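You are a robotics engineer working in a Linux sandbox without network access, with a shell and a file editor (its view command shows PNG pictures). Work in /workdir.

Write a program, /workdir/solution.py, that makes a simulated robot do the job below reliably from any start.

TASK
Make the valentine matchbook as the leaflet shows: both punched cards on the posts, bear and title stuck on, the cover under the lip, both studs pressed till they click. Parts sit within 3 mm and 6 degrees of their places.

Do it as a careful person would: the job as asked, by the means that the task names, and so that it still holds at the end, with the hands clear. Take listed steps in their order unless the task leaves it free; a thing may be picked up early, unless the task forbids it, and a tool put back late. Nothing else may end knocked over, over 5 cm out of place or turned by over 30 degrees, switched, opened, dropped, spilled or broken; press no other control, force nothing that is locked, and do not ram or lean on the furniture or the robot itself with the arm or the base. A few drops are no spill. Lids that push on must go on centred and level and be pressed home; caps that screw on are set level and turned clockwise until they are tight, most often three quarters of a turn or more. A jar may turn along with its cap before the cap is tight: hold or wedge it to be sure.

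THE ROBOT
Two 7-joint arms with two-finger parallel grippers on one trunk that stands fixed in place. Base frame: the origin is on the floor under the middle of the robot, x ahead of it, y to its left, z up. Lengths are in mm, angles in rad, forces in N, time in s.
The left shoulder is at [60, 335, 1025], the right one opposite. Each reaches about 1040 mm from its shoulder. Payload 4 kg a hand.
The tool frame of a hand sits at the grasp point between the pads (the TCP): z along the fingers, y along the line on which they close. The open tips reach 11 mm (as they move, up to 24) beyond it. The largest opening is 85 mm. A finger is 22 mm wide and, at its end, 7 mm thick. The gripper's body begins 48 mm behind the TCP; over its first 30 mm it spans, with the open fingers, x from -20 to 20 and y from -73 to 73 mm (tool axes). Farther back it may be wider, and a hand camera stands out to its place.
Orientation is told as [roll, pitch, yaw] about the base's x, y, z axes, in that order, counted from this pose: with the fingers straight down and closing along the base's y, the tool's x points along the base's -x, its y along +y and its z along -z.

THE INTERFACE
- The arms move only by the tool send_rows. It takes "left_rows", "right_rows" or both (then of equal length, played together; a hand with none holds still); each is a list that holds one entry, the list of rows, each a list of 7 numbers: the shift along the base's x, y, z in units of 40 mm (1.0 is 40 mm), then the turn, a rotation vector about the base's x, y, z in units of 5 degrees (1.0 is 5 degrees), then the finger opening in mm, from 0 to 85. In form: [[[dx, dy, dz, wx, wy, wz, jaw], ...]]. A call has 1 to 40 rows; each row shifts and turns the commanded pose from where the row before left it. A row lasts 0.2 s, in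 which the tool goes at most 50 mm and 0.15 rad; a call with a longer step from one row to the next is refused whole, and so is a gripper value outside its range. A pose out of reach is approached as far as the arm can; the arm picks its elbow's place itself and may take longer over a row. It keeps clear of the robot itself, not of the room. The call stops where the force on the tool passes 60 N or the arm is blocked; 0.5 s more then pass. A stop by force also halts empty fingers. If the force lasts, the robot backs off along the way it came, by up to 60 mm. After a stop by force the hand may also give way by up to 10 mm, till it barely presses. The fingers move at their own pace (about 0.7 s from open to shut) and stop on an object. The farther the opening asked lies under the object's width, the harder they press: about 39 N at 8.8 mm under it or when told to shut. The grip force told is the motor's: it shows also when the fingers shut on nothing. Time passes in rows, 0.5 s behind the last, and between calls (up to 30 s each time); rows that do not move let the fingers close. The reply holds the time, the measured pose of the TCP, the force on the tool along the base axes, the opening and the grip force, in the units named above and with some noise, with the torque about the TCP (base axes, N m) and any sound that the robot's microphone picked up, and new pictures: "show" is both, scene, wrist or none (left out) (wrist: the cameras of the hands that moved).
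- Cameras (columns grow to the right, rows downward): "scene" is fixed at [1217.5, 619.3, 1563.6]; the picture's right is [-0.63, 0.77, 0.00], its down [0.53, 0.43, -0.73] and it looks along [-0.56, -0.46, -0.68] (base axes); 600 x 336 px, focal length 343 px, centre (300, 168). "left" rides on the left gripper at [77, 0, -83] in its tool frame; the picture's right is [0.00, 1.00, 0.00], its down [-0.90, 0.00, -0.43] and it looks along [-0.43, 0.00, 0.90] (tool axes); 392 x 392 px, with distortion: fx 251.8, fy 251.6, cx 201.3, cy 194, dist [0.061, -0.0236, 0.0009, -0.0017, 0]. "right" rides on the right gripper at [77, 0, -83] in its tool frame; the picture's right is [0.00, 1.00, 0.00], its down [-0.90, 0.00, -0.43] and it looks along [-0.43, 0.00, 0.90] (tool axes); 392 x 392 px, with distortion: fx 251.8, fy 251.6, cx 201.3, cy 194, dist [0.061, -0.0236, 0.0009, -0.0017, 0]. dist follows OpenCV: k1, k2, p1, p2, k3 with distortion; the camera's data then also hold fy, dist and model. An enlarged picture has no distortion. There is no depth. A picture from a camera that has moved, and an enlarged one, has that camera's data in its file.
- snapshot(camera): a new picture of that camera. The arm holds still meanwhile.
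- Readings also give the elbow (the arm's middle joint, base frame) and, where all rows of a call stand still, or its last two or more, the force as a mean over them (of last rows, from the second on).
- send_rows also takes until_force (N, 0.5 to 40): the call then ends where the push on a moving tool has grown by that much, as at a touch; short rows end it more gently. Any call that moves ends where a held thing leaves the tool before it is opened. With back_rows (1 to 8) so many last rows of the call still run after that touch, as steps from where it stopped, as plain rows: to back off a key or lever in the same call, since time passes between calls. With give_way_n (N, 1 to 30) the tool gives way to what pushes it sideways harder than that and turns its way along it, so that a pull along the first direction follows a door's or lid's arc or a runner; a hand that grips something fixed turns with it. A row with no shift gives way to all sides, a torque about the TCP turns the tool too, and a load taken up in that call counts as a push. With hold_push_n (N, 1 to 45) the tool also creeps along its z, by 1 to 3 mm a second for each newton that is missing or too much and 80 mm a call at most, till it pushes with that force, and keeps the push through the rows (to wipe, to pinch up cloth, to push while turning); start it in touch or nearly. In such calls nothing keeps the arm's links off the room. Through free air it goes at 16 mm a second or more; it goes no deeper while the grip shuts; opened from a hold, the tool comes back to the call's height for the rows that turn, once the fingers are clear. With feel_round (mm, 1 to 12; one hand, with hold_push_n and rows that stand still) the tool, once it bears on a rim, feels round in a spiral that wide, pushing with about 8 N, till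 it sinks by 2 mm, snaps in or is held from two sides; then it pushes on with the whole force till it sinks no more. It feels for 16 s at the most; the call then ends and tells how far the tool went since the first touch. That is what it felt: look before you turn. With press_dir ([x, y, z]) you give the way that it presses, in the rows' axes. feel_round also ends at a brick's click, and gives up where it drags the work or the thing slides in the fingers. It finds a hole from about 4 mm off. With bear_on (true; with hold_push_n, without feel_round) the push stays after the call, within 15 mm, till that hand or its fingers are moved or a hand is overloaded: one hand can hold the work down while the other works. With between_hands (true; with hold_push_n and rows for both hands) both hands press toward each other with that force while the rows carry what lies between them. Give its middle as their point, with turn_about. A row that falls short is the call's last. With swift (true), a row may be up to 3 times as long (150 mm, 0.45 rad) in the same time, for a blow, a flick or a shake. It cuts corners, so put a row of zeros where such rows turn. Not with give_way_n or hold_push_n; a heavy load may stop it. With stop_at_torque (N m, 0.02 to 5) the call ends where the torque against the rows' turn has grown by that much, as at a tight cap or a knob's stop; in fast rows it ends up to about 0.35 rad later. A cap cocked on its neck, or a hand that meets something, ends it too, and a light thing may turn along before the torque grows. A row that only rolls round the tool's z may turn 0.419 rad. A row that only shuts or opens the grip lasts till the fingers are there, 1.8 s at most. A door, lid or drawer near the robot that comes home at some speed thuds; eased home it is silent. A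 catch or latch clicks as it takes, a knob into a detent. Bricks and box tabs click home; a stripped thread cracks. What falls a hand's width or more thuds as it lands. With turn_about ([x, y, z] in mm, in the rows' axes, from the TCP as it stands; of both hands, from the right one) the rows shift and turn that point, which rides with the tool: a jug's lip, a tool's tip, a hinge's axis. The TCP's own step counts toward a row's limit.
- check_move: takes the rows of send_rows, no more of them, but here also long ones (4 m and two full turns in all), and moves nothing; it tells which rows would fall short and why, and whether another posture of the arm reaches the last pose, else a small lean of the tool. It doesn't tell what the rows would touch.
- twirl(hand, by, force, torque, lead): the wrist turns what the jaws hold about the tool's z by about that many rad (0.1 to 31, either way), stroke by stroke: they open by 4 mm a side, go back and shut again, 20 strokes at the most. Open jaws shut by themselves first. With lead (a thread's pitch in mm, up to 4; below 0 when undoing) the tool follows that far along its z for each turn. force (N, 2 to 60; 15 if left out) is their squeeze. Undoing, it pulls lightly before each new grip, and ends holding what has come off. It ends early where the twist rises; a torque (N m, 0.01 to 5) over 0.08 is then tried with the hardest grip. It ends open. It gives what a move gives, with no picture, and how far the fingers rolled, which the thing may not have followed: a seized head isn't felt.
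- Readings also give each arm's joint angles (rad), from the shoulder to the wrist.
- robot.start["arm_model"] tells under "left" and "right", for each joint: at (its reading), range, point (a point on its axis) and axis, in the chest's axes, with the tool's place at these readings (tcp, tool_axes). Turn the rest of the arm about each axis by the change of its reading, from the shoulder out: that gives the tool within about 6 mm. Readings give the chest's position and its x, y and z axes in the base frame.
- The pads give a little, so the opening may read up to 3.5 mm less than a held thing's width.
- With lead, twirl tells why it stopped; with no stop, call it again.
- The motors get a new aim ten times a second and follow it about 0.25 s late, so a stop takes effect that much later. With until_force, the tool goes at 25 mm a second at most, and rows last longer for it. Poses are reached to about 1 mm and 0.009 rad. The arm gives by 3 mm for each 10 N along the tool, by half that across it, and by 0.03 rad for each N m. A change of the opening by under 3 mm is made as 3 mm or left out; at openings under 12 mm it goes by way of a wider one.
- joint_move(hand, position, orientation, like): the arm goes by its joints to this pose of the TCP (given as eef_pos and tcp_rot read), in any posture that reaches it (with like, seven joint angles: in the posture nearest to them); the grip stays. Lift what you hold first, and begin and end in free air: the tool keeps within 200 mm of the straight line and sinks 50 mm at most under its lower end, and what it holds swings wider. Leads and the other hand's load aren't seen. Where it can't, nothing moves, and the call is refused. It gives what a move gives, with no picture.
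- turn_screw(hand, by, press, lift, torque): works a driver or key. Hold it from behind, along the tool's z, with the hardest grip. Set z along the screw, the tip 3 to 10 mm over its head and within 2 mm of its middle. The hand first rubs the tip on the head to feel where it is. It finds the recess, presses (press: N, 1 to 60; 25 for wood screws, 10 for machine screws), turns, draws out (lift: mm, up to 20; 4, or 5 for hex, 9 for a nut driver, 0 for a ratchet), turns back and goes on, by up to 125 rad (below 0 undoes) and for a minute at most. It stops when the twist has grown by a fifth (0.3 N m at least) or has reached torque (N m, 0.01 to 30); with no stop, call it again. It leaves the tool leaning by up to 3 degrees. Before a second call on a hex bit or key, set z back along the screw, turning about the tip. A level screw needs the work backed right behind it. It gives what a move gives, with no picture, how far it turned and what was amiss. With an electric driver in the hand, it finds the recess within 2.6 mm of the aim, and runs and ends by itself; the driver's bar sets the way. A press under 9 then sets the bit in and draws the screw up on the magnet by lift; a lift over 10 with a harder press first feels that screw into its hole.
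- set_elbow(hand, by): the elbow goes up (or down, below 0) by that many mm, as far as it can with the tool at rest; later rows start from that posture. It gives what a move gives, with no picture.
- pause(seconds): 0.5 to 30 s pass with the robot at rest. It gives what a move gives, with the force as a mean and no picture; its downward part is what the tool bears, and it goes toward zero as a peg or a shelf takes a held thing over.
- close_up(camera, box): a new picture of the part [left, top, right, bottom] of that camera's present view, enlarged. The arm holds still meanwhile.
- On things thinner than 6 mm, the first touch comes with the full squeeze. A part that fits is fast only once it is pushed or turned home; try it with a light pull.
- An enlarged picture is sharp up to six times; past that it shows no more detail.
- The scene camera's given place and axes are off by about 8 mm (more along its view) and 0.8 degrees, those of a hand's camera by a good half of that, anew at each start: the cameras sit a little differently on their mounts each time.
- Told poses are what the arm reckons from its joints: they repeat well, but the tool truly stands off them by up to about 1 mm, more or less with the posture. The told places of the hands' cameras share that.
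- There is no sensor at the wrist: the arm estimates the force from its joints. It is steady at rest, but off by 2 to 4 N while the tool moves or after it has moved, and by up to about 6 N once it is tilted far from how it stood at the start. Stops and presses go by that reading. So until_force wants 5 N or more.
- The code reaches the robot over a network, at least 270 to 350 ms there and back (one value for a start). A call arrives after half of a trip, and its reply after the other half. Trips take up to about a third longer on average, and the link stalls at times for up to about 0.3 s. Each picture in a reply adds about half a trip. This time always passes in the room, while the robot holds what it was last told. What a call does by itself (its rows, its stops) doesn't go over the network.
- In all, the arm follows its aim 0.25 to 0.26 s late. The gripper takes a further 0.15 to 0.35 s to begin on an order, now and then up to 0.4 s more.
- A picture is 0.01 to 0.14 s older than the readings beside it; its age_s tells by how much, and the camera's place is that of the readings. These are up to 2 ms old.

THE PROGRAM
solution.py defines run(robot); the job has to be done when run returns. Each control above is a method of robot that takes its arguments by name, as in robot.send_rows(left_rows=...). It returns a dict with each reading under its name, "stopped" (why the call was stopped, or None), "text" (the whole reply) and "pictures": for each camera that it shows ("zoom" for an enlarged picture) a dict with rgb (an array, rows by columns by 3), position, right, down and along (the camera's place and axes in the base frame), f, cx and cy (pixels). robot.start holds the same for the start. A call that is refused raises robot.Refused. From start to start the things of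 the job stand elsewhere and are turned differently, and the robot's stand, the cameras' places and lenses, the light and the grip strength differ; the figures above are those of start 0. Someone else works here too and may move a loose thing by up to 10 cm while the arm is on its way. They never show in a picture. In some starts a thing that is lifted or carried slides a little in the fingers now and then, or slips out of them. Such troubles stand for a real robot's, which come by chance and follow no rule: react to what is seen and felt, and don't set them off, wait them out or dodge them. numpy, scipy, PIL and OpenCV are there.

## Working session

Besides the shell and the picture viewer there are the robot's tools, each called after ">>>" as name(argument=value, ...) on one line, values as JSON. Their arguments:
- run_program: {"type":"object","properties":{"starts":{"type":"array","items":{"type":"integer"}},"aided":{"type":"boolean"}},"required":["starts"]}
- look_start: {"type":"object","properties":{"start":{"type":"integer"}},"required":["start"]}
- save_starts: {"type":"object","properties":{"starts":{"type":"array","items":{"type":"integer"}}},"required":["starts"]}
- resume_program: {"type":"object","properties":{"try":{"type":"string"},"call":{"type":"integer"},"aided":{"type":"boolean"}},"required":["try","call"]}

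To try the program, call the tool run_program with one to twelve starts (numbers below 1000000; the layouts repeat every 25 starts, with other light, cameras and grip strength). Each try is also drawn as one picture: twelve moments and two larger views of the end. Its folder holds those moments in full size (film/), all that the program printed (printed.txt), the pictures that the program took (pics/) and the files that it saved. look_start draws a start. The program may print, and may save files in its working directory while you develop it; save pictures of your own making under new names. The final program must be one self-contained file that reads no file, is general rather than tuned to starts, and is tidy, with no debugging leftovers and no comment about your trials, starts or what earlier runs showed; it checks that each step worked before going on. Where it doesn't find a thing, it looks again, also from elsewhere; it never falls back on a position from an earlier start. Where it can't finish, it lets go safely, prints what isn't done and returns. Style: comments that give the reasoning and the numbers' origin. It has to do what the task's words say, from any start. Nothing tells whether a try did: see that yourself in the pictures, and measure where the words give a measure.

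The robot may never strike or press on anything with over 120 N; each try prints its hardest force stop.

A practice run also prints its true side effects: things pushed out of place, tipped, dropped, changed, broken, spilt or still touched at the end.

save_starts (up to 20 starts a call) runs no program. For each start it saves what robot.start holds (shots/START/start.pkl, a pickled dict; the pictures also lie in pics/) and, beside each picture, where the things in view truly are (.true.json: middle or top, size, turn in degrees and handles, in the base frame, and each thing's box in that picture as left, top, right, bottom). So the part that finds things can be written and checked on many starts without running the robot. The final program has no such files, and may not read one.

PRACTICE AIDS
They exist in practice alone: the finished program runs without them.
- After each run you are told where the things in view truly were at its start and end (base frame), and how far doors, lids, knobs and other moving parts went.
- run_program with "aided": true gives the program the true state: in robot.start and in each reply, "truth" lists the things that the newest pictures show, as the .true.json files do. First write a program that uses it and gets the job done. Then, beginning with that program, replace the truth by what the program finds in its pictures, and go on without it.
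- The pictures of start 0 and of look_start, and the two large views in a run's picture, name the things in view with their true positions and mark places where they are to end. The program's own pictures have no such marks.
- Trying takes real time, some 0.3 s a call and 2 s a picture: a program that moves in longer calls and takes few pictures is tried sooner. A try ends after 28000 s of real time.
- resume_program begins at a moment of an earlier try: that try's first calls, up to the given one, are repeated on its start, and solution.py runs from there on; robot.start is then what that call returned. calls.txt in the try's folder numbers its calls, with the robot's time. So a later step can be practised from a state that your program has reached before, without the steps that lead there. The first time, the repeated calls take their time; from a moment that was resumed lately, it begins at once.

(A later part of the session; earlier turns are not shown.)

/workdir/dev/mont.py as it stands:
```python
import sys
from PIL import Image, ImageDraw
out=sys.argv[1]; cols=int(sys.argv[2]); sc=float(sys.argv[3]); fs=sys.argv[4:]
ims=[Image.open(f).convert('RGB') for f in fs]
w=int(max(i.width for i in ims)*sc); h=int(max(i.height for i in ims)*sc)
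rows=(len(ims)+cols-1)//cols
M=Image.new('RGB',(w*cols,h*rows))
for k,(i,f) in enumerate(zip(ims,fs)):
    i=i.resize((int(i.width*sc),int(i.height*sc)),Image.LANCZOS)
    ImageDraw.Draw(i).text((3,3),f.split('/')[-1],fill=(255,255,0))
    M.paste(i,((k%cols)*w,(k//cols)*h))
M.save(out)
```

>>> run_program(starts=[186,188,189,190,191,193,194,195,196,197,198,199])

```text
start 186: the program ran to its end; ended at 1344 s after 585 calls; force stops 0; side effects: none; picture: runs/097_start186/film.png
truly, at the start (base frame, mm): blue punched card middle [725.0, 105.0, 771.0], turned 178.0 degrees; pink punched card middle [725.0, -325.0, 771.0], turned -178.0 degrees; padded bear sticker middle [630.0, 88.0, 771.0], turned 180.0 degrees; padded title sticker middle [630.0, -345.0, 771.0], turned 180.0 degrees; red press stud middle [769.0, -140.0, 766.0], turned 17.0 degrees; red press stud middle [609.0, -65.0, 766.0], turned -20.0 degrees; matchbook wrap front cover middle [690.0, -183.0, 768.0], turned to -0.0 degrees (shut 90.0, open 0.0); matchbook wrap spine middle [690.0, -136.0, 768.0], turned to -0.0 degrees (shut 90.0, open 0.0); grey project board middle [685.0, -110.0, 760.0], turned -90.0 degrees; matchbook leaflet middle [663.0, 400.0, 883.0], turned -93.0 degrees; matchbook wrap middle [690.0, -80.0, 768.0], turned 180.0 degrees; matchbook wrap lip middle [690.0, -9.0, 768.0], turned to 0.0 degrees (shut 90.0, open 0.0); matchbook wrap foot fold middle [690.0, -24.0, 768.0], turned to 0.0 degrees (shut 90.0, open 0.0)
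truly, at the end (base frame, mm): blue punched card middle [692.0, -79.0, 770.0], turned -180.0 degrees; padded bear sticker middle [691.0, -89.0, 773.0], turned 179.0 degrees; padded title sticker middle [691.0, -116.0, 777.0], turned -180.0 degrees; red press stud middle [673.0, -38.0, 780.0], turned -24.0 degrees; matchbook leaflet middle [663.0, 400.0, 883.0], turned -93.0 degrees
truly, parts that move: matchbook wrap front cover turns from 90 (shut) to 0 (open) degrees: -0 at the start, -0.1 to 95.7 on the way, 92 at the end; matchbook wrap spine turns from 90 (shut) to 0 (open) degrees: -0 at the start, -1.4 to 118.5 on the way, 87.5 at the end; matchbook wrap lip turns from 90 (shut) to 0 (open) degrees: 0 at the start, 0 to 90.3 on the way, 76.5 at the end; matchbook wrap foot fold turns from 90 (shut) to 0 (open) degrees: 0 at the start, -0.8 to 117.1 on the way, 101.3 at the end
trouble: no stud is to be seen where one should be
trouble: the stud does not stay as it is put
trouble: no stud is to be seen where one should be
trouble: no stud is to be seen where one should be

start 188: the program ran to its end; ended at 800 s after 366 calls; force stops 0; side effects: none; picture: runs/097_start188/film.png
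truly, at the start (base frame, mm): blue punched card middle [675.0, 155.0, 771.0], turned 178.0 degrees; pink punched card middle [675.0, -275.0, 771.0], turned -178.0 degrees; padded bear sticker middle [580.0, 138.0, 771.0], turned 180.0 degrees; padded title sticker middle [580.0, -295.0, 771.0], turned 180.0 degrees; red press stud middle [558.0, 25.0, 766.0], turned 20.0 degrees; red press stud middle [575.0, -80.0, 766.0], turned -115.0 degrees; matchbook wrap spine middle [640.0, -86.0, 768.0], turned to -0.0 degrees (shut 90.0, open 0.0); matchbook wrap front cover middle [640.0, -133.0, 768.0], turned to -0.0 degrees (shut 90.0, open 0.0); matchbook wrap middle [640.0, -30.0, 768.0], turned 180.0 degrees; grey project board middle [635.0, -60.0, 760.0], turned -90.0 degrees; matchbook wrap foot fold middle [640.0, 26.0, 768.0], turned to 0.0 degrees (shut 90.0, open 0.0); matchbook wrap lip middle [640.0, 41.0, 768.0], turned to 0.0 degrees (shut 90.0, open 0.0); matchbook leaflet middle [649.0, 505.0, 883.0], turned -91.0 degrees
truly, at the end (base frame, mm): blue punched card middle [640.0, -28.0, 770.0], turned 180.0 degrees; padded bear sticker middle [640.0, -38.0, 773.0], turned 178.0 degrees; padded title sticker middle [640.0, -66.0, 777.0], turned 179.0 degrees; red press stud middle [659.0, 13.0, 780.0], turned 20.0 degrees; red press stud middle [623.0, 13.0, 780.0], turned -116.0 degrees; matchbook leaflet middle [649.0, 505.0, 883.0], turned -91.0 degrees
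truly, parts that move: matchbook wrap spine turns from 90 (shut) to 0 (open) degrees: -0 at the start, -2.2 to 118.6 on the way, 85.8 at the end; matchbook wrap front cover turns from 90 (shut) to 0 (open) degrees: -0 at the start, -0.2 to 97.1 on the way, 93.7 at the end; matchbook wrap foot fold turns from 90 (shut) to 0 (open) degrees: 0 at the start, -0.1 to 117.6 on the way, 101.3 at the end; matchbook wrap lip turns from 90 (shut) to 0 (open) degrees: 0 at the start, -3.7 to 95.5 on the way, 76.5 at the end

start 189: the program ran to its end; ended at 786 s after 363 calls; force stops 0; side effects: none; picture: runs/097_start189/film.png
truly, at the start (base frame, mm): blue punched card middle [725.0, 55.0, 771.0], turned 178.0 degrees; pink punched card middle [725.0, -375.0, 771.0], turned -178.0 degrees; padded bear sticker middle [630.0, 39.0, 771.0], turned -180.0 degrees; padded title sticker middle [630.0, -395.0, 771.0], turned -180.0 degrees; red press stud middle [797.0, -336.0, 758.0], turned -55.0 degrees; red press stud middle [620.0, -85.0, 766.0], turned 143.0 degrees; matchbook wrap front cover middle [690.0, -233.0, 768.0], turned to -0.0 degrees (shut 90.0, open 0.0); matchbook wrap spine middle [690.0, -185.0, 768.0], turned to -0.0 degrees (shut 90.0, open 0.0); grey project board middle [685.0, -160.0, 760.0], turned -90.0 degrees; matchbook wrap middle [690.0, -130.0, 768.0], turned -180.0 degrees; matchbook wrap foot fold middle [690.0, -74.0, 768.0], turned to 0.0 degrees (shut 90.0, open 0.0); matchbook wrap lip middle [690.0, -59.0, 768.0], turned to 0.0 degrees (shut 90.0, open 0.0); floral card scrap middle [886.0, -303.0, 756.0], turned -92.0 degrees
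truly, at the end (base frame, mm): blue punched card middle [689.0, -128.0, 770.0], turned 180.0 degrees; padded bear sticker middle [689.0, -137.0, 773.0], turned 179.0 degrees; padded title sticker middle [689.0, -164.0, 777.0], turned -179.0 degrees; red press stud middle [707.0, -87.0, 780.0], turned 5.0 degrees; red press stud middle [671.0, -87.0, 780.0], turned 144.0 degrees; matchbook leaflet middle [686.0, 386.0, 883.0], turned -88.0 degrees
truly, parts that move: matchbook wrap front cover turns from 90 (shut) to 0 (open) degrees: -0 at the start, -0.1 to 96.2 on the way, 88.9 at the end; matchbook wrap spine turns from 90 (shut) to 0 (open) degrees: -0 at the start, -1.4 to 119 on the way, 90.6 at the end; matchbook wrap foot fold turns from 90 (shut) to 0 (open) degrees: 0 at the start, -0.3 to 116.7 on the way, 101 at the end; matchbook wrap lip turns from 90 (shut) to 0 (open) degrees: 0 at the start, 0 to 95.9 on the way, 77 at the end

start 190: the program ran to its end; ended at 842 s after 393 calls; force stops 0; side effects: none; picture: runs/097_start190/film.png
truly, at the start (base frame, mm): blue punched card middle [675.0, 205.0, 771.0], turned 178.0 degrees; pink punched card middle [675.0, -225.0, 771.0], turned -178.0 degrees; padded bear sticker middle [580.0, 188.0, 771.0], turned 180.0 degrees; padded title sticker middle [580.0, -245.0, 771.0], turned 180.0 degrees; red press stud middle [565.0, 82.0, 766.0], turned 157.0 degrees; red press stud middle [663.0, -145.0, 766.0], turned -61.0 degrees; matchbook leaflet middle [639.0, 502.0, 883.0], turned -90.0 degrees; matchbook wrap front cover middle [640.0, -83.0, 768.0], turned to -0.0 degrees (shut 90.0, open 0.0); matchbook wrap spine middle [640.0, -36.0, 768.0], turned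 to -0.0 degrees (shut 90.0, open 0.0); matchbook wrap lip middle [640.0, 91.0, 768.0], turned to 0.0 degrees (shut 90.0, open 0.0); matchbook wrap foot fold middle [640.0, 76.0, 768.0], turned to 0.0 degrees (shut 90.0, open 0.0); grey project board middle [635.0, -10.0, 760.0], turned -90.0 degrees; matchbook wrap middle [640.0, 20.0, 768.0], turned 180.0 degrees
truly, at the end (base frame, mm): blue punched card middle [641.0, 21.0, 770.0], turned 179.0 degrees; padded bear sticker middle [642.0, 12.0, 773.0], turned 179.0 degrees; padded title sticker middle [641.0, -17.0, 777.0], turned 180.0 degrees; red press stud middle [624.0, 62.0, 780.0], turned 155.0 degrees; matchbook leaflet middle [639.0, 502.0, 883.0], turned -90.0 degrees
truly, parts that move: matchbook wrap front cover turns from 90 (shut) to 0 (open) degrees: -0 at the start, -0.1 to 99.9 on the way, 98.7 at the end; matchbook wrap spine turns from 90 (shut) to 0 (open) degrees: -0 at the start, -1.3 to 118.6 on the way, 80.7 at the end; matchbook wrap lip turns from 90 (shut) to 0 (open) degrees: 0 at the start, 0 to 90.3 on the way, 76.5 at the end; matchbook wrap foot fold turns from 90 (shut) to 0 (open) degrees: 0 at the start, -0.3 to 117.8 on the way, 101.3 at the end

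start 191: the program ran to its end; ended at 805 s after 381 calls; force stops 0; side effects: none; picture: runs/097_start191/film.png
truly, at the start (base frame, mm): blue punched card middle [625.0, 155.0, 771.0], turned 178.0 degrees; pink punched card middle [625.0, -275.0, 771.0], turned -178.0 degrees; padded bear sticker middle [530.0, 138.0, 771.0], turned 180.0 degrees; padded title sticker middle [530.0, -295.0, 771.0], turned 180.0 degrees; red press stud middle [562.0, -198.0, 766.0], turned -81.0 degrees; red press stud middle [476.0, -76.0, 758.0], turned 137.0 degrees; matchbook wrap front cover middle [590.0, -133.0, 768.0], turned to -0.0 degrees (shut 90.0, open 0.0); matchbook wrap spine middle [590.0, -86.0, 768.0], turned to -0.0 degrees (shut 90.0, open 0.0); grey project board middle [585.0, -60.0, 760.0], turned -90.0 degrees; matchbook wrap middle [590.0, -30.0, 768.0], turned 180.0 degrees; matchbook wrap foot fold middle [590.0, 26.0, 768.0], turned to 0.0 degrees (shut 90.0, open 0.0); matchbook wrap lip middle [590.0, 41.0, 768.0], turned to 0.0 degrees (shut 90.0, open 0.0); matchbook leaflet middle [573.0, 442.0, 883.0], turned -87.0 degrees; floral card scrap middle [786.0, -204.0, 756.0], turned -92.0 degrees
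truly, at the end (base frame, mm): blue punched card middle [591.0, -25.0, 770.0], turned 179.0 degrees; padded bear sticker middle [591.0, -34.0, 773.0], turned 178.0 degrees; padded title sticker middle [592.0, -63.0, 777.0], turned 179.0 degrees; red press stud middle [574.0, 16.0, 780.0], turned -82.0 degrees; red press stud middle [610.0, 16.0, 780.0], turned -149.0 degrees; matchbook leaflet middle [573.0, 442.0, 883.0], turned -87.0 degrees; word sticker middle [746.0, -455.0, 751.0], turned -90.0 degrees
truly, parts that move: matchbook wrap front cover turns from 90 (shut) to 0 (open) degrees: -0 at the start, -0.9 to 99.6 on the way, 97.8 at the end; matchbook wrap spine turns from 90 (shut) to 0 (open) degrees: -0 at the start, -1.7 to 118.4 on the way, 81.6 at the end; matchbook wrap foot fold turns from 90 (shut) to 0 (open) degrees: 0 at the start, 0 to 117 on the way, 101 at the end; matchbook wrap lip turns from 90 (shut) to 0 (open) degrees: 0 at the start, -0.9 to 94.8 on the way, 76.9 at the end

start 193: the program ran to its end; ended at 804 s after 367 calls; force stops 0; side effects: none; picture: runs/097_start193/film.png
truly, at the start (base frame, mm): blue punched card middle [675.0, 205.0, 771.0], turned 178.0 degrees; pink punched card middle [675.0, -225.0, 771.0], turned -178.0 degrees; padded bear sticker middle [580.0, 189.0, 771.0], turned -180.0 degrees; padded title sticker middle [580.0, -245.0, 771.0], turned -180.0 degrees; red press stud middle [579.0, 95.0, 766.0], turned -22.0 degrees; red press stud middle [536.0, -163.0, 766.0], turned -56.0 degrees; matchbook wrap front cover middle [640.0, -83.0, 768.0], turned to -0.0 degrees (shut 90.0, open 0.0); matchbook leaflet middle [643.0, 527.0, 883.0], turned -91.0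 degrees; matchbook wrap spine middle [640.0, -35.0, 768.0], turned to -0.0 degrees (shut 90.0, open 0.0); matchbook wrap middle [640.0, 20.0, 768.0], turned -180.0 degrees; grey project board middle [635.0, -10.0, 760.0], turned -90.0 degrees; matchbook wrap foot fold middle [640.0, 76.0, 768.0], turned to 0.0 degrees (shut 90.0, open 0.0); matchbook wrap lip middle [640.0, 91.0, 768.0], turned to 0.0 degrees (shut 90.0, open 0.0); floral card scrap middle [836.0, -153.0, 756.0], turned -92.0 degrees
truly, at the end (base frame, mm): blue punched card middle [642.0, 25.0, 770.0], turned 179.0 degrees; padded bear sticker middle [642.0, 15.0, 773.0], turned 179.0 degrees; padded title sticker middle [641.0, -12.0, 777.0], turned 179.0 degrees; matchbook leaflet middle [643.0, 527.0, 883.0], turned -91.0 degrees
truly, parts that move: matchbook wrap front cover turns from 90 (shut) to 0 (open) degrees: -0 at the start, -0 to 95.2 on the way, 87.3 at the end; matchbook wrap spine turns from 90 (shut) to 0 (open) degrees: -0 at the start, -1.5 to 118.7 on the way, 92.3 at the end; matchbook wrap foot fold turns from 90 (shut) to 0 (open) degrees: 0 at the start, 0 to 115.1 on the way, 101.2 at the end; matchbook wrap lip turns from 90 (shut) to 0 (open) degrees: 0 at the start, 0 to 94.6 on the way, 76.7 at the end

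start 194: the program ran to its end; ended at 779 s after 371 calls; force stops 0; side effects: none; picture: runs/097_start194/film.png
truly, at the start (base frame, mm): blue punched card middle [725.0, 255.0, 771.0], turned 178.0 degrees; pink punched card middle [725.0, -175.0, 771.0], turned -178.0 degrees; padded bear sticker middle [630.0, 239.0, 771.0], turned -180.0 degrees; red press stud middle [671.0, -92.0, 766.0], turned -107.0 degrees; red press stud middle [632.0, -2.0, 766.0], turned 155.0 degrees; matchbook wrap lip middle [690.0, 141.0, 768.0], turned to 0.0 degrees (shut 90.0, open 0.0); matchbook wrap foot fold middle [690.0, 126.0, 768.0], turned to 0.0 degrees (shut 90.0, open 0.0)
truly, at the end (base frame, mm): blue punched card middle [691.0, 73.0, 770.0], turned 180.0 degrees; pink punched card middle [691.0, 73.0, 771.0], turned 180.0 degrees; padded bear sticker middle [690.0, 64.0, 773.0], turned 179.0 degrees; padded title sticker middle [691.0, 36.0, 777.0], turned 180.0 degrees; red press stud middle [673.0, 114.0, 780.0], turned -69.0 degrees; red press stud middle [709.0, 114.0, 780.0], turned 153.0 degrees; matchbook leaflet middle [671.0, 597.0, 883.0], turned -86.0 degrees
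truly, parts that move: matchbook wrap lip turns from 90 (shut) to 0 (open) degrees: 0 at the start, -0.4 to 95.2 on the way, 76.6 at the end; matchbook wrap foot fold turns from 90 (shut) to 0 (open) degrees: 0 at the start, -0.2 to 118.1 on the way, 101.3 at the end; matchbook wrap front cover turns from 90 (shut) to 0 (open) degrees: -0 at the start, -0.5 to 96.6 on the way, 92.7 at the end; matchbook wrap spine turns from 90 (shut) to 0 (open) degrees: -0 at the start, -2.3 to 119 on the way, 86.8 at the end
trouble: no stud is to be seen where one should be

start 195: the program ran to its end; ended at 881 s after 404 calls; force stops 0; side effects: none; picture: runs/097_start195/film.png
truly, at the start (base frame, mm): blue punched card middle [725.0, 155.0, 771.0], turned 178.0 degrees; pink punched card middle [725.0, -275.0, 771.0], turned -178.0 degrees; padded bear sticker middle [630.0, 138.0, 771.0], turned 180.0 degrees; padded title sticker middle [630.0, -295.0, 771.0], turned 180.0 degrees; red press stud middle [802.0, 34.0, 758.0], turned -85.0 degrees; red press stud middle [577.0, -54.0, 758.0], turned -126.0 degrees; matchbook wrap front cover middle [690.0, -133.0, 768.0], turned to -0.0 degrees (shut 90.0, open 0.0); matchbook wrap spine middle [690.0, -86.0, 768.0], turned to -0.0 degrees (shut 90.0, open 0.0); matchbook wrap middle [690.0, -30.0, 768.0], turned 180.0 degrees; grey project board middle [685.0, -60.0, 760.0], turned -90.0 degrees; matchbook wrap foot fold middle [690.0, 26.0, 768.0], turned to 0.0 degrees (shut 90.0, open 0.0); matchbook wrap lip middle [690.0, 41.0, 768.0], turned to 0.0 degrees (shut 90.0, open 0.0); matchbook leaflet middle [688.0, 465.0, 883.0], turned -85.0 degrees
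truly, at the end (base frame, mm): blue punched card middle [694.0, -25.0, 770.0], turned 179.0 degrees; padded bear sticker middle [694.0, -35.0, 773.0], turned 178.0 degrees; padded title sticker middle [693.0, -62.0, 777.0], turned 179.0 degrees; red press stud middle [677.0, 16.0, 780.0], turned -51.0 degrees; matchbook leaflet middle [688.0, 465.0, 883.0], turned -85.0 degrees
truly, parts that move: matchbook wrap front cover turns from 90 (shut) to 0 (open) degrees: -0 at the start, -1.5 to 95.9 on the way, 91.3 at the end; matchbook wrap spine turns from 90 (shut) to 0 (open) degrees: -0 at the start, -1.3 to 119.6 on the way, 88.2 at the end; matchbook wrap foot fold turns from 90 (shut) to 0 (open) degrees: 0 at the start, -0.2 to 114 on the way, 100.9 at the end; matchbook wrap lip turns from 90 (shut) to 0 (open) degrees: 0 at the start, -0.8 to 94.6 on the way, 77 at the end

start 196: the program ran to its end; ended at 787 s after 367 calls; force stops 0; side effects: none; picture: runs/097_start196/film.png
truly, at the start (base frame, mm): blue punched card middle [675.0, 155.0, 771.0], turned 178.0 degrees; pink punched card middle [675.0, -275.0, 771.0], turned -178.0 degrees; padded bear sticker middle [580.0, 138.0, 771.0], turned 180.0 degrees; padded title sticker middle [580.0, -295.0, 771.0], turned 180.0 degrees; red press stud middle [603.0, -228.0, 766.0], turned 47.0 degrees; red press stud middle [610.0, -266.0, 766.0], turned 120.0 degrees; matchbook wrap front cover middle [640.0, -133.0, 768.0], turned to -0.0 degrees (shut 90.0, open 0.0); matchbook wrap spine middle [640.0, -86.0, 768.0], turned to -0.0 degrees (shut 90.0, open 0.0); grey project board middle [635.0, -60.0, 760.0], turned -90.0 degrees; matchbook wrap middle [640.0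, -30.0, 768.0], turned 180.0 degrees; matchbook wrap foot fold middle [640.0, 26.0, 768.0], turned to 0.0 degrees (shut 90.0, open 0.0); matchbook wrap lip middle [640.0, 41.0, 768.0], turned to 0.0 degrees (shut 90.0, open 0.0); floral card scrap middle [836.0, -204.0, 756.0], turned -92.0 degrees; matchbook leaflet middle [641.0, 458.0, 883.0], turned -85.0 degrees
truly, at the end (base frame, mm): blue punched card middle [641.0, -27.0, 770.0], turned 179.0 degrees; pink punched card middle [641.0, -27.0, 771.0], turned 179.0 degrees; padded bear sticker middle [641.0, -37.0, 773.0], turned 179.0 degrees; padded title sticker middle [640.0, -64.0, 777.0], turned 179.0 degrees; matchbook leaflet middle [641.0, 458.0, 883.0], turned -85.0 degrees
truly, parts that move: matchbook wrap front cover turns from 90 (shut) to 0 (open) degrees: -0 at the start, -0 to 96.1 on the way, 94.7 at the end; matchbook wrap spine turns from 90 (shut) to 0 (open) degrees: -0 at the start, -1.6 to 117.9 on the way, 84.8 at the end; matchbook wrap foot fold turns from 90 (shut) to 0 (open) degrees: 0 at the start, 0 to 116.8 on the way, 101.3 at the end; matchbook wrap lip turns from 90 (shut) to 0 (open) degrees: 0 at the start, 0 to 87.7 on the way, 76.6 at the end

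start 197: the program ran to its end; ended at 817 s after 383 calls; force stops 0; side effects: none; picture: runs/097_start197/film.png
truly, at the start (base frame, mm): blue punched card middle [675.0, 55.0, 771.0], turned 178.0 degrees; pink punched card middle [675.0, -375.0, 771.0], turned -178.0 degrees; padded bear sticker middle [580.0, 38.0, 771.0], turned 180.0 degrees; padded title sticker middle [580.0, -395.0, 771.0], turned 180.0 degrees; red press stud middle [511.0, -335.0, 758.0], turned 15.0 degrees; red press stud middle [702.0, -291.0, 766.0], turned 98.0 degrees; matchbook wrap front cover middle [640.0, -233.0, 768.0], turned to -0.0 degrees (shut 90.0, open 0.0); matchbook wrap spine middle [640.0, -186.0, 768.0], turned to -0.0 degrees (shut 90.0, open 0.0); grey project board middle [635.0, -160.0, 760.0], turned -90.0 degrees; matchbook wrap middle [640.0, -130.0, 768.0], turned 180.0 degrees; matchbook wrap foot fold middle [640.0, -74.0, 768.0], turned to 0.0 degrees (shut 90.0, open 0.0); matchbook wrap lip middle [640.0, -59.0, 768.0], turned to 0.0 degrees (shut 90.0, open 0.0); matchbook leaflet middle [624.0, 366.0, 883.0], turned -89.0 degrees; floral card scrap middle [836.0, -304.0, 756.0], turned -92.0 degrees
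truly, at the end (base frame, mm): blue punched card middle [640.0, -129.0, 770.0], turned -180.0 degrees; padded bear sticker middle [640.0, -139.0, 773.0], turned 178.0 degrees; padded title sticker middle [638.0, -166.0, 777.0], turned 180.0 degrees; red press stud middle [657.0, -88.0, 780.0], turned 98.0 degrees; matchbook leaflet middle [624.0, 366.0, 883.0], turned -89.0 degrees; matchbook wrap spine middle [639.0, -183.0, 772.0], turned to 85.7 degrees (shut 90.0, open 0.0)
truly, parts that move: matchbook wrap front cover turns from 90 (shut) to 0 (open) degrees: -0 at the start, -2.6 to 96.8 on the way, 93.8 at the end; matchbook wrap spine turns from 90 (shut) to 0 (open) degrees: -0 at the start, -2 to 120 on the way, 85.7 at the end; matchbook wrap foot fold turns from 90 (shut) to 0 (open) degrees: 0 at the start, 0 to 117.9 on the way, 100.8 at the end; matchbook wrap lip turns from 90 (shut) to 0 (open) degrees: 0 at the start, 0 to 94.7 on the way, 77.2 at the end

start 198: the program ran to its end; ended at 805 s after 381 calls; force stops 0; side effects: none; picture: runs/097_start198/film.png
truly, at the start (base frame, mm): blue punched card middle [725.0, 155.0, 771.0], turned 178.0 degrees; pink punched card middle [725.0, -275.0, 771.0], turned -178.0 degrees; padded bear sticker middle [630.0, 138.0, 771.0], turned 180.0 degrees; padded title sticker middle [630.0, -295.0, 771.0], turned 180.0 degrees; red press stud middle [589.0, -98.0, 766.0], turned -109.0 degrees; red press stud middle [755.0, -104.0, 766.0], turned -56.0 degrees; matchbook wrap front cover middle [690.0, -133.0, 768.0], turned to -0.0 degrees (shut 90.0, open 0.0); matchbook wrap spine middle [690.0, -86.0, 768.0], turned to -0.0 degrees (shut 90.0, open 0.0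); matchbook wrap middle [690.0, -30.0, 768.0], turned 180.0 degrees; grey project board middle [685.0, -60.0, 760.0], turned -90.0 degrees; matchbook wrap foot fold middle [690.0, 26.0, 768.0], turned to 0.0 degrees (shut 90.0, open 0.0); matchbook wrap lip middle [690.0, 41.0, 768.0], turned to 0.0 degrees (shut 90.0, open 0.0)
truly, at the end (base frame, mm): blue punched card middle [691.0, -28.0, 770.0], turned -180.0 degrees; pink punched card middle [691.0, -28.0, 771.0], turned -180.0 degrees; padded bear sticker middle [691.0, -37.0, 773.0], turned 179.0 degrees; padded title sticker middle [690.0, -64.0, 777.0], turned 180.0 degrees; red press stud middle [673.0, 14.0, 780.0], turned -110.0 degrees; matchbook leaflet middle [662.0, 493.0, 883.0], turned -89.0 degrees
truly, parts that move: matchbook wrap front cover turns from 90 (shut) to 0 (open) degrees: -0 at the start, -0 to 94.6 on the way, 89.6 at the end; matchbook wrap spine turns from 90 (shut) to 0 (open) degrees: -0 at the start, -1.3 to 118 on the way, 89.9 at the end; matchbook wrap foot fold turns from 90 (shut) to 0 (open) degrees: 0 at the start, 0 to 118 on the way, 101.1 at the end; matchbook wrap lip turns from 90 (shut) to 0 (open) degrees: 0 at the start, 0 to 95.6 on the way, 76.8 at the end

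start 199: the program ran to its end; ended at 854 s after 397 calls; force stops 0; side effects: none; picture: runs/097_start199/film.png
truly, at the start (base frame, mm): blue punched card middle [675.0, 105.0, 771.0], turned 178.0 degrees; pink punched card middle [675.0, -325.0, 771.0], turned -178.0 degrees; padded bear sticker middle [580.0, 88.0, 771.0], turned 180.0 degrees; padded title sticker middle [580.0, -345.0, 771.0], turned 180.0 degrees; red press stud middle [713.0, -209.0, 766.0], turned 87.0 degrees; red press stud middle [749.0, -161.0, 757.0], turned 95.0 degrees; matchbook wrap front cover middle [640.0, -183.0, 768.0], turned to -0.0 degrees (shut 90.0, open 0.0); matchbook wrap spine middle [640.0, -136.0, 768.0], turned to -0.0 degrees (shut 90.0, open 0.0); grey project board middle [635.0, -110.0, 760.0], turned -90.0 degrees; matchbook wrap middle [640.0, -80.0, 768.0], turned 180.0 degrees; matchbook wrap foot fold middle [640.0, -24.0, 768.0], turned to 0.0 degrees (shut 90.0, open 0.0); matchbook wrap lip middle [640.0, -9.0, 768.0], turned to 0.0 degrees (shut 90.0, open 0.0); matchbook leaflet middle [635.0, 437.0, 883.0], turned -95.0 degrees; floral card scrap middle [836.0, -254.0, 756.0], turned -92.0 degrees
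truly, at the end (base frame, mm): blue punched card middle [642.0, -76.0, 770.0], turned 178.0 degrees; padded bear sticker middle [642.0, -85.0, 773.0], turned 177.0 degrees; padded title sticker middle [641.0, -114.0, 777.0], turned 178.0 degrees; red press stud middle [625.0, -35.0, 780.0], turned 84.0 degrees; matchbook leaflet middle [635.0, 437.0, 883.0], turned -95.0 degrees
truly, parts that move: matchbook wrap front cover turns from 90 (shut) to 0 (open) degrees: -0 at the start, -0 to 97 on the way, 93.5 at the end; matchbook wrap spine turns from 90 (shut) to 0 (open) degrees: -0 at the start, -2.3 to 118.7 on the way, 86 at the end; matchbook wrap foot fold turns from 90 (shut) to 0 (open) degrees: 0 at the start, -0.5 to 115.8 on the way, 101 at the end; matchbook wrap lip turns from 90 (shut) to 0 (open) degrees: 0 at the start, 0 to 90.9 on the way, 76.9 at the end
trouble: something slipped out of the right hand
```

```bash
cd /workdir; cmp solution.py /tmp/final_097.py && L=$(for d in runs/097_*; do ls $d/pics/*_zoom.png | tail -2 | head -1; done); python3 dev/mont.py /tmp/m.png 4 0.9 $L; for d in runs/097_*; do echo $d $(cat $d/printed.txt | wc -l) $(grep -ci "click\|snap" $d/calls.txt); done; head -3 runs/097_start186/calls.txt | cut -c1-200
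```

```text
runs/097_start186 4 22
runs/097_start188 0 14
runs/097_start189 0 14
runs/097_start190 0 14
runs/097_start191 0 14
runs/097_start193 0 14
runs/097_start194 1 16
runs/097_start195 0 14
runs/097_start196 0 14
runs/097_start197 0 14
runs/097_start198 0 14
runs/097_start199 1 15
1 1.3 s send_rows
2 5.2 s joint_move
3 6.5 s send_rows
```

View /tmp/m.png

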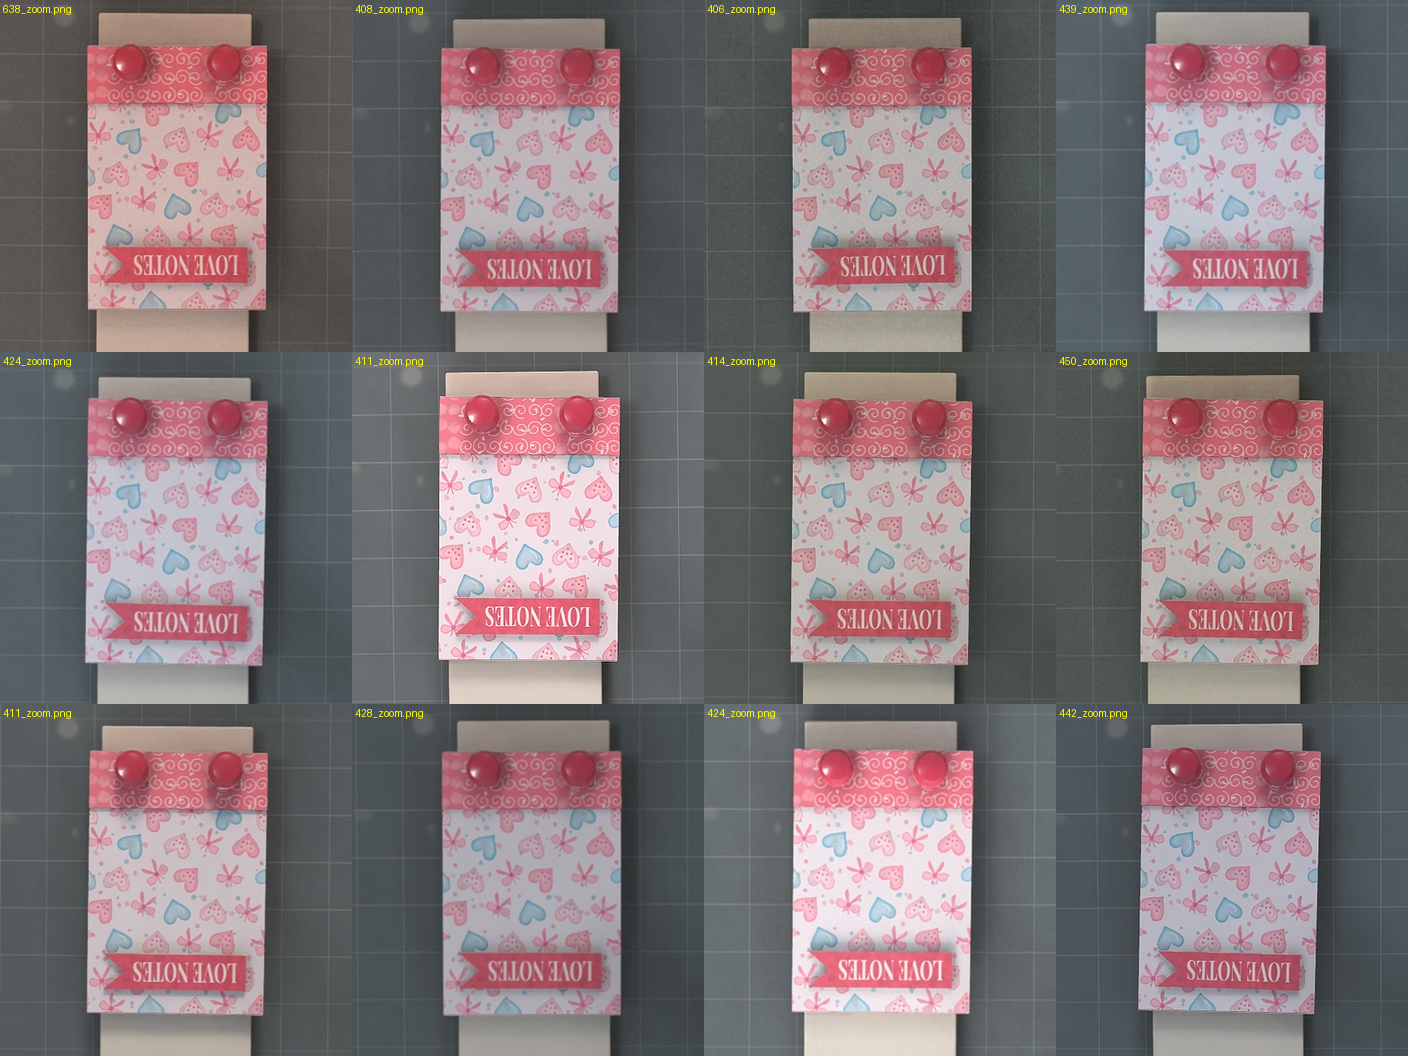

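```bash
cd /workdir && sed -n 1,276p src/f_studs.py; sed -n 305,342p src/f_studs.py
```

```text
# ---------------------------------------------------------------- studs

# A stud's frame lies in the middle of its head, z pointing away from the pin. Rims: radius and height.
HEAD = np.array([radius * heading(a) + z * UP for radius, z in ((7, -5.3), (7, 2.8), (5.2, 5.3)) for a in range(0, 360, 15)])
PIN = 11.0                                  # from the head's middle to the pin's point
# It can rest on its pin, on pin and rim, on its side, on its bevel or on its top.
RESTS = [turn(tilt * heading(a)) for tilt in (0, 43, 90, 137, 180) for a in range(0, 360, 15 if tilt % 180 else 360)]
ROUND = np.array([heading(a)[:2] for a in range(0, 360, 15)]).T
HOLDER = Outline(box(-7, 7, -7, 7), 8.5, holes=[(0, 0, 1.75)], spacing=1)
PINCHED = Outline([np.clip(7 * heading(a)[:2], (-7, -6.2), (7, 6.2)) for a in range(0, 360, 10)], 7.0)
JAW = 22                                    # the opening in which a stud is taken or left
OVERHEAD = 36                               # at this lean the camera looks straight down on a stud in the fingers
SAG = 7                                     # unseen from above, a stud can slide down so far before its rim leaves the pads


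def red_blobs(redness, pixel):
    """Patches of a stud's size, as (row, column) pairs, cut out in several ways.

    Red print that touches a stud is parted from it by a higher level, or trimmed off where it is under 5 mm wide.
    """
    for level, trim in itertools.product((0.15, 0.21, 0.27, 0.33, 0.37), (0, 2.4 / pixel)):
        red = binary_fill_holes(redness > level)        # highlights and lettering are no gaps
        _, cores, stats, _ = cv2.connectedComponentsWithStats(np.uint8(widened(~red, trim) == 0))
        for k in np.flatnonzero(stats[:, 4] * pixel ** 2 > 15):
            blob = np.argwhere(widened(cores == k, 1.5 * trim) * red)
            if (len(blob) * pixel ** 2 > 80 and np.ptp(blob, axis=0).max() * pixel < 24
                    and np.percentile(redness[tuple(blob.T)], 75) > level + 0.04):
                yield blob


def overhang(picture, extent, stud):
    """By how many mm the head at this frame sticks out of a silhouette, in each direction."""
    return ((picture.pixels(stud(HEAD)) @ ROUND).max(0) - extent) * picture.pixel_size(stud.origin)


def silhouette(picture, point, reach, turns):
    """How far the head near a point extends in 24 directions, in pixels: the red patch that fits one of the turns best."""
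    pixel, rated = picture.pixel_size(point), []
    models = np.array([overhang(picture, 0, Frame(point, axes)) for axes in turns])
    for blob in red_blobs(picture.redness(), pixel):
        extent = ((blob[:, ::-1] + 0.5) @ ROUND).max(0) + 0.35 / pixel      # its rounded edge is not quite as red
        shifts = (models - extent * pixel) @ ROUND.T / 12
        errors, distance = np.abs(models - extent * pixel - shifts @ ROUND).mean(1), np.linalg.norm(shifts[0])
        if distance < reach:
            rated.append((errors.min() + 0.02 * distance, extent))
    if not rated:
        raise Failure("no stud is to be seen where one should be")
    best = min(rating for rating, _ in rated)
    return next(extent for rating, extent in rated if rating < best + 0.15)     # in doubt, the one that is least cut


def fit_stud(views, guess, freedom):
    """Fit the head to (picture, silhouette) pairs. Gives its frame and the mean misfit in mm."""
    def moved(c):
        return Frame(guess.origin + c[:3], turn(c[3:]) @ guess.axes)

    def errors(c):
        return np.concatenate([overhang(*view, moved(c)) for view in views])

    change = np.zeros(6)
    for weigh in (lambda r: r / 3, tamed):
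        change = least_squares(lambda c: np.r_[weigh(errors(c) / 0.3), c / freedom], change, method="lm").x
    return moved(change), np.abs(errors(change)).mean()


def unlikeness(views, stud):
    """How badly the stud's turn fits: the outlines' misfit in mm without shift and swell, less a bonus for the pin.

    The outline hardly tells the head's top from its underside. The pin does, unless the head hides it.
    """
    free = np.column_stack([*ROUND, np.ones(24)])
    shape = np.eye(24) - free @ np.linalg.pinv(free)
    pin = stud(np.outer(np.linspace(6.5, 10, 8), -UP))
    brass = [np.median(np.nan_to_num(picture.sample(picture.yellowness(), pin))) for picture, _ in views
             if stud.local(picture.eye.origin)[2] < 0.42 * np.linalg.norm(stud.local(picture.eye.origin))]
    return np.mean([np.abs(shape @ overhang(*view, stud)) for view in views]) - (np.clip(max(brass), 0, 0.1) if brass else 0.05)


def stature(axes):
    """How high the middle of a stud that is turned so lies over the ground."""
    return -(np.vstack([HEAD, -PIN * UP]) @ axes[2]).min()


def pin_at(held, axes, point):
    """The pose near these axes in which the held stud stands upright with its point there."""
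    return posed(held(0, 0, -PIN), turn(np.degrees(np.cross(axes @ held.axes[:, 2], UP))) @ axes, point)


def lane(start, goal, boxes):
    """The corners of a way over the board that shuns edges: a stud that falls on one is flung aside, even off the table.

    Edges that face along x count most, as the table is narrow that way. One of 11 mm is worth a detour of 150 mm.
    """
    cells = plane_grid(Frame((0, 0, 0)), 200, 400, 4)
    step_x, step_y = np.gradient(heights(boxes, cells.reshape(-1, 3)).reshape(cells.shape[:2]))
    risk = 1 + cv2.GaussianBlur(0.6 * step_x ** 2 + 0.25 * step_y ** 2, (0, 0), 3)
    nodes = np.array([start[:2], goal[:2], *itertools.product(np.linspace(-70, 70, 9), range(-240, 141, 20))])
    lines = np.linspace(nodes[:, None], nodes[None], 50) - cells[0, 0, :2]
    costs = map_coordinates(risk, np.moveaxis(lines, -1, 0) / 4, order=1, mode="nearest").mean(0) * cdist(nodes, nodes)
    onward, way = dijkstra(costs + 10, indices=1, return_predecessors=True)[1], [0]     # a corner counts as 10 mm
    while way[-1] != 1:
        way.append(onward[way[-1]])
    return nodes[way]


class Studs(Folds):
    """The studs lie about, standing or toppled. They are first stood in the holders, out of the hands' way."""

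    def __init__(self, robot):
        super().__init__(robot)
        self.parked = {}                    # holder's place -> frame of the stud in it
        self.strays = []                    # points at which other studs were seen
        self.fastened = []                  # x of the posts that have their stud

    def obstacles(self, but):
        """What stands on the board, as boxes; a stud at `but` is left out."""
        boxes = grown(self.things()[2:], 1, 0.5)
        for point in self.strays + [stud.origin for stud in self.parked.values()]:
            x, y, z = self.board.local(point)
            if not near(point, but):
                boxes.append((x - 8, x + 8, y - 8, y + 8, z + 9, 0))
        return boxes

    def settled(self):
        """Where the studs are that need no more looking for."""
        return [stud.origin for stud in self.parked.values()] + [self.book(x, 43, STUD_TOP - 5) for x in self.fastened]

    def survey(self, shift):
        """Look over the board and the table round it for red things of a stud's size; `shift` varies the views."""
        found = []
        for y in (shift - 190, shift + 70):
            picture = self.overview(y)
            plane, eye = self.board.moved((-15, y, -2)), picture.eye.origin
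            redness = flatten(picture, picture.redness(), plane, 150, 150, 1.0)
            for blob in red_blobs(redness, 1.0):
                low = plane(*blob.mean(0) - 150, 0)
                high = low + (eye - low) * 14 / (eye - low)[2]      # on the book it lies that much higher
                on_book = np.all(np.abs(self.book.local(high)[:2]) < (35, 53))
                found.append((np.percentile(redness[tuple(blob.T)], 75), high if on_book else low))
        points = [point for strength, point in sorted(found, key=lambda entry: -entry[0]) if strength > 0.24]
        self.parked = {spot: stud for spot, stud in self.parked.items() if any(near(stud.origin, p) for p in points)}
        self.strays = []
        for point in points:
            if not any(near(point, other) for other in self.settled() + self.strays):
                self.strays.append(point)
        log("strays", *[self.board.local(p) for p in self.strays])

    def overview(self, y):
        """A picture of the board round this y: from the front, or from the right while the left hand is on the lip."""
        view = (-90, 320, 25, -90) if self.left.busy else (-20, 360, 10, 180)
        self.make_way(self.right)
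        self.travel(self.right, self.viewpoint(self.right, self.board(0, y, 0), *view, aside=25), jaw=85)
        return self.right.snapshot()

    def inspect(self, point, swings):
        """How a stud lies, from two views: from above with the hand swung by 0, from a side with it swung by 90."""
        arm, views = self.right, []
        self.make_way(arm)
        toward = -90 if self.left.busy else bearing(arm.shoulder - point)
        for swing in swings:
            self.travel(arm, self.viewpoint(arm, point, toward + swing, 160, 30, toward, aside=25), jaw=85)
            picture = arm.zoom(point, 30)
            views.append((picture, silhouette(picture, point, 20, RESTS)))
        middle = fit_stud(views, Frame(point), vec(20, 20, 20, 0.01, 0.01, 0.01))[0].origin
        stud = min((Frame(middle, axes) for axes in RESTS), key=lambda stud: unlikeness(views, stud))
        stud, error = fit_stud(views, stud, vec(20, 20, 20, 0.01, 0.01, 10))
        if error > 0.6 or any(near(middle, other) for other in self.settled()):
            raise Failure("the red thing is not a loose stud")
        # Two views give the height to 2 mm only; the surface that it rests on gives it better.
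        place = self.board.local(stud.origin) - stature(stud.axes) * UP
        levels = list(heights(self.things(), place + 5 * np.c_[ROUND.T, np.zeros(24)]))
        levels += [HOLDER_FLOOR for spot in HOLDERS if np.linalg.norm(place[:2] - spot) < 3]
        off = min(np.subtract(levels, place[2]), key=lambda off: abs(off - 1))      # its top shines, so it is seen too low
        stud = raised(stud, off if abs(off - 1) < 3 else max(1, min(levels) - place[2]))
        stud = fit_stud(views[:1], stud, vec(5, 5, 0.01, 0.01, 0.01, 5))[0]
        log("stud", self.board.local(stud.origin), stud.axes[:, 2], "error", error, "ground", place[2])
        return stud

    def stud_grips(self, stud, parking):
        """Poses in which to pinch a stud, each with the hand's lean when it puts the stud down.

        The hand turns a stud by a quarter turn at most, as it goes from leaning 60 degrees one way to 35 the other.
        """
        def grip(yaw, lean, dip=0, depth=None, aside=0):
            depth = depth or min(4.5 if tilt < 20 else 5.5, stature(stud.axes) - 1.5)   # to the head's rim, but off the ground
            return pinch(stud.origin + aside * heading(yaw), orient(yaw, lean, yaw), 14, depth), lean - dip

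        tilt, head = np.degrees(np.arccos(np.clip(stud.axes[2, 2], -1, 1))), bearing(stud.axes[:, 2])
        if tilt < 20:
            yield from (grip(yaw, lean) for lean in (OVERHEAD, 15, 50) for yaw in self.yaws())
        elif tilt < 160:
            dip, leans = (tilt, (60, 40, 20, -35, -20)) if parking else (tilt - 90, (0, 20, -20, 40, -35, 60))
            yield from (grip(head + 90 - 90 * way, lean, way * dip) for lean in leans for way in (1, -1)
                        if -36 < lean - way * dip < 61)
        elif not parking:
            yield from (grip(yaw, 60, 90) for yaw in self.yaws())
        if not parking:                     # in a tight spot any grip will do to get it out, best a square one
            yaws = sorted(head + np.arange(0, 360, 10), key=lambda yaw: abs((yaw - head + 45) % 90 - 45))
            yield from (grip(yaw, lean, 0, depth, aside) for depth in (None, 2, 0.5) for yaw in yaws
                        for lean, aside in ((0, 0), (27, 0), (-27, 0), (40, 0), (0, 8), (0, -8)))

    def yaws(self):
        return [self.board.yaw - 90 + a for a in sorted(range(-180, 180, 15), key=abs)]

    def stud_moves(self, stud, holder):
        """Free moves (arm, grip, pose and stud's frame at the end): into a holder, else onto the open mat."""
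        def fits(pose):
            return all(self.free(arm, raised(pose, up), opening, boxes, 0.5) for up, opening in ((0, 14), (0, JAW), (22, JAW)))

        boxes = self.obstacles(stud.origin)
        for (grip, lean), arm in itertools.product(self.stud_grips(stud, holder is not None), self.hands()):
            held = stud.seen_from(grip)
            height = MAT + stature(orient(0, lean) @ held.axes)
            ends = [holder(0, 0, 8)] if holder else [self.board(-68, y, height) for y in (-70, -10, 50)]
            for end, end_yaw in itertools.product(ends, self.yaws()) if fits(grip) else ():
                pose = posed(held.origin, orient(end_yaw, lean, end_yaw), end)
                lowest = self.board.local(pose(hand_balls(JAW)[:, :3]))[:, 2].min()
                pose = raised(pose, max(0, MAT + 1.5 - lowest))
                if fits(pose) and self.apart(arm.between(grip, pose, 20), 14):
                    yield arm, grip, pose, Frame(end, pose.axes @ held.axes)

    def plan_stud(self, stud, holder):
        """A move into the holder, else one after which there is such a move, else any into the open."""
        to_the_mat = list(itertools.islice(self.stud_moves(stud, None), 60))
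        for move in itertools.chain(self.stud_moves(stud, holder),
                                    (move for move in to_the_mat if any(self.stud_moves(move[3], holder))), to_the_mat):
            log("plan", move[0].side, move[0].lean_and_yaw(move[1].axes), move[0].lean_and_yaw(move[2].axes), self.board.local(move[3].origin))
            return move
        raise Failure("no hand can take the stud as it lies")

    @staticmethod
    def see_stud(picture, guess, spread, reach=8.0):
        """Correct a stud's place sideways, and a lying one's bearing. A poor outline leaves the guess as it is."""
        freedom = vec(spread, spread, 0.01, 0.01, 0.01, 5 if abs(guess.axes[2, 2]) < 0.9 else 0.01)
        stud, error = fit_stud([(picture, silhouette(picture, guess.origin, reach, [guess.axes]))], guess, freedom)
        log("see stud", stud.origin - guess.origin, rotvec(stud.axes @ guess.axes.T), error)
        return stud if error < 0.7 else guess

    def pick_stud(self, arm, stud, grip):
        """Gives the stud's frame in the tool's."""
        self.travel(arm, raised(grip, 22), jaw=JAW, height=30)
        seen = self.see_stud(arm.zoom(stud.origin, 22), stud, 5)
        arm.lower(grip.seen_from(stud).carried_by(seen), 8, 3, 0)
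        held = seen.seen_from(arm.tool)
        held.origin[1] = 0                  # the fingers bring it to the middle
        arm.seize(15.5, 0)                  # 14 mm across, 16.3 from top to point
        arm.shift(7 * UP, speed=4)
        return held

    def ferry(self, arm, held, goal):
        """Carry a stud slowly and as low as the things on the board allow, so that it stays near if it falls."""
        def poses(corners):
            """At the table's height, 10 mm apart, the hand turning evenly on the way."""
            lengths = np.r_[0, np.linalg.norm(np.diff(corners, axis=0), axis=1).cumsum()]
            steps = arm.between(Frame((0, 0, 0), arm.tool.axes), Frame(lengths[-1] * UP, goal.axes), 10)
            points = [self.board(*(np.interp(step.origin[2], lengths, c) for c in corners.T), TABLE + PIN) for step in steps]
            return [posed(held.origin, step.axes, point) for step, point in zip(steps, points)]

        def lift(pose):
            return next((up for up in range(0, 80, 2) if clearance(raised(pose, up).seen_from(self.board), balls, boxes) > 4), 80)

        things = self.obstacles(arm.tool(held.origin))
        balls, boxes = np.vstack([hand_balls(14), [*held.origin, PIN]]), ROOM + grown(things, 0, SAG - 3)
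        corners = lane(*self.board.local([arm.tool(held.origin), goal(held.origin)]), ROOM + things)
        for way in (poses(corners), poses(corners[[0, -1]])):       # straight on if the arm cannot go round
            lifts = [lift(pose) for pose in way]
            for end, pose in ((0, arm.tool), (-1, goal)):
                lifts[end] = max(lifts[end], pose.origin[2] - way[end].origin[2])
            way = list(map(raised, way, maximum_filter1d(lifts, 5)))        # the arm lags by a row or two
            if all(map(arm.reaches, way)) and self.apart(way, 14):
                break
        log("lane", corners.round(), len(way), np.array([self.board.local(p(held.origin))[2] - PIN for p in way]).round().astype(int))
        arm.go(*way, speed=12)

        arm.press(4, step=2.5, depth=10)
        log("in holder", depth(), arm.reading("ft_force"))
        if depth() < 2:
            arm.feel_round()
            log("felt round", depth(), arm.reading("ft_force"))
        arm.ease()
        arm.release(JAW)
        arm.shift(22 * UP, speed=6)
        truth(arm.robot, "press stud", cam=arm.side)

    def stand_up(self, point, swings):
        """Bring the stud near this point into a free holder."""
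        def room(spot):
            place, others = self.board(*spot, 0), [other for other in self.strays if not near(other, point)]
            return min([60] + [np.linalg.norm(other - place) for other in others]) + near(place, point)

        spot = max((spot for spot in HOLDERS if spot not in self.parked), key=room)
        holder = self.board.moved((*spot, HOLDER_TOP))
        for _ in range(6):
            stud = self.inspect(point, swings)
            self.strays = [other for other in self.strays if not near(other, stud.origin)]
            if stud.axes[2, 2] > 0.9 and np.linalg.norm(holder.local(stud.origin)[:2]) < 4:
                self.parked[spot] = stud
                return
            arm, grip, pose, end = self.plan_stud(stud, holder)
            self.make_way(arm)
            held = self.pick_stud(arm, stud, grip)
            if near(end.origin, holder.origin):
                self.park(arm, held, pose.axes, holder)
            else:
                self.ferry(arm, held, pose)
                arm.lower(pose, 5, 0)
                arm.release(JAW)
                arm.send([], rest=5)        # let it come to rest between the fingers
                arm.shift(22 * UP, speed=6)
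            point = end.origin
        raise Failure("the stud does not stay as it is put")
```

```bash
cd /workdir && d=runs/097_start186/pics; L=$(ls $d/*.png | awk -F/ '{n=substr($NF,1,3)+0; if(n>=36 && n<=400) print}' | head -72); echo $L | wc -w; python3 dev/mont.py /tmp/m.png 9 0.45 $L
```

```text
68
```

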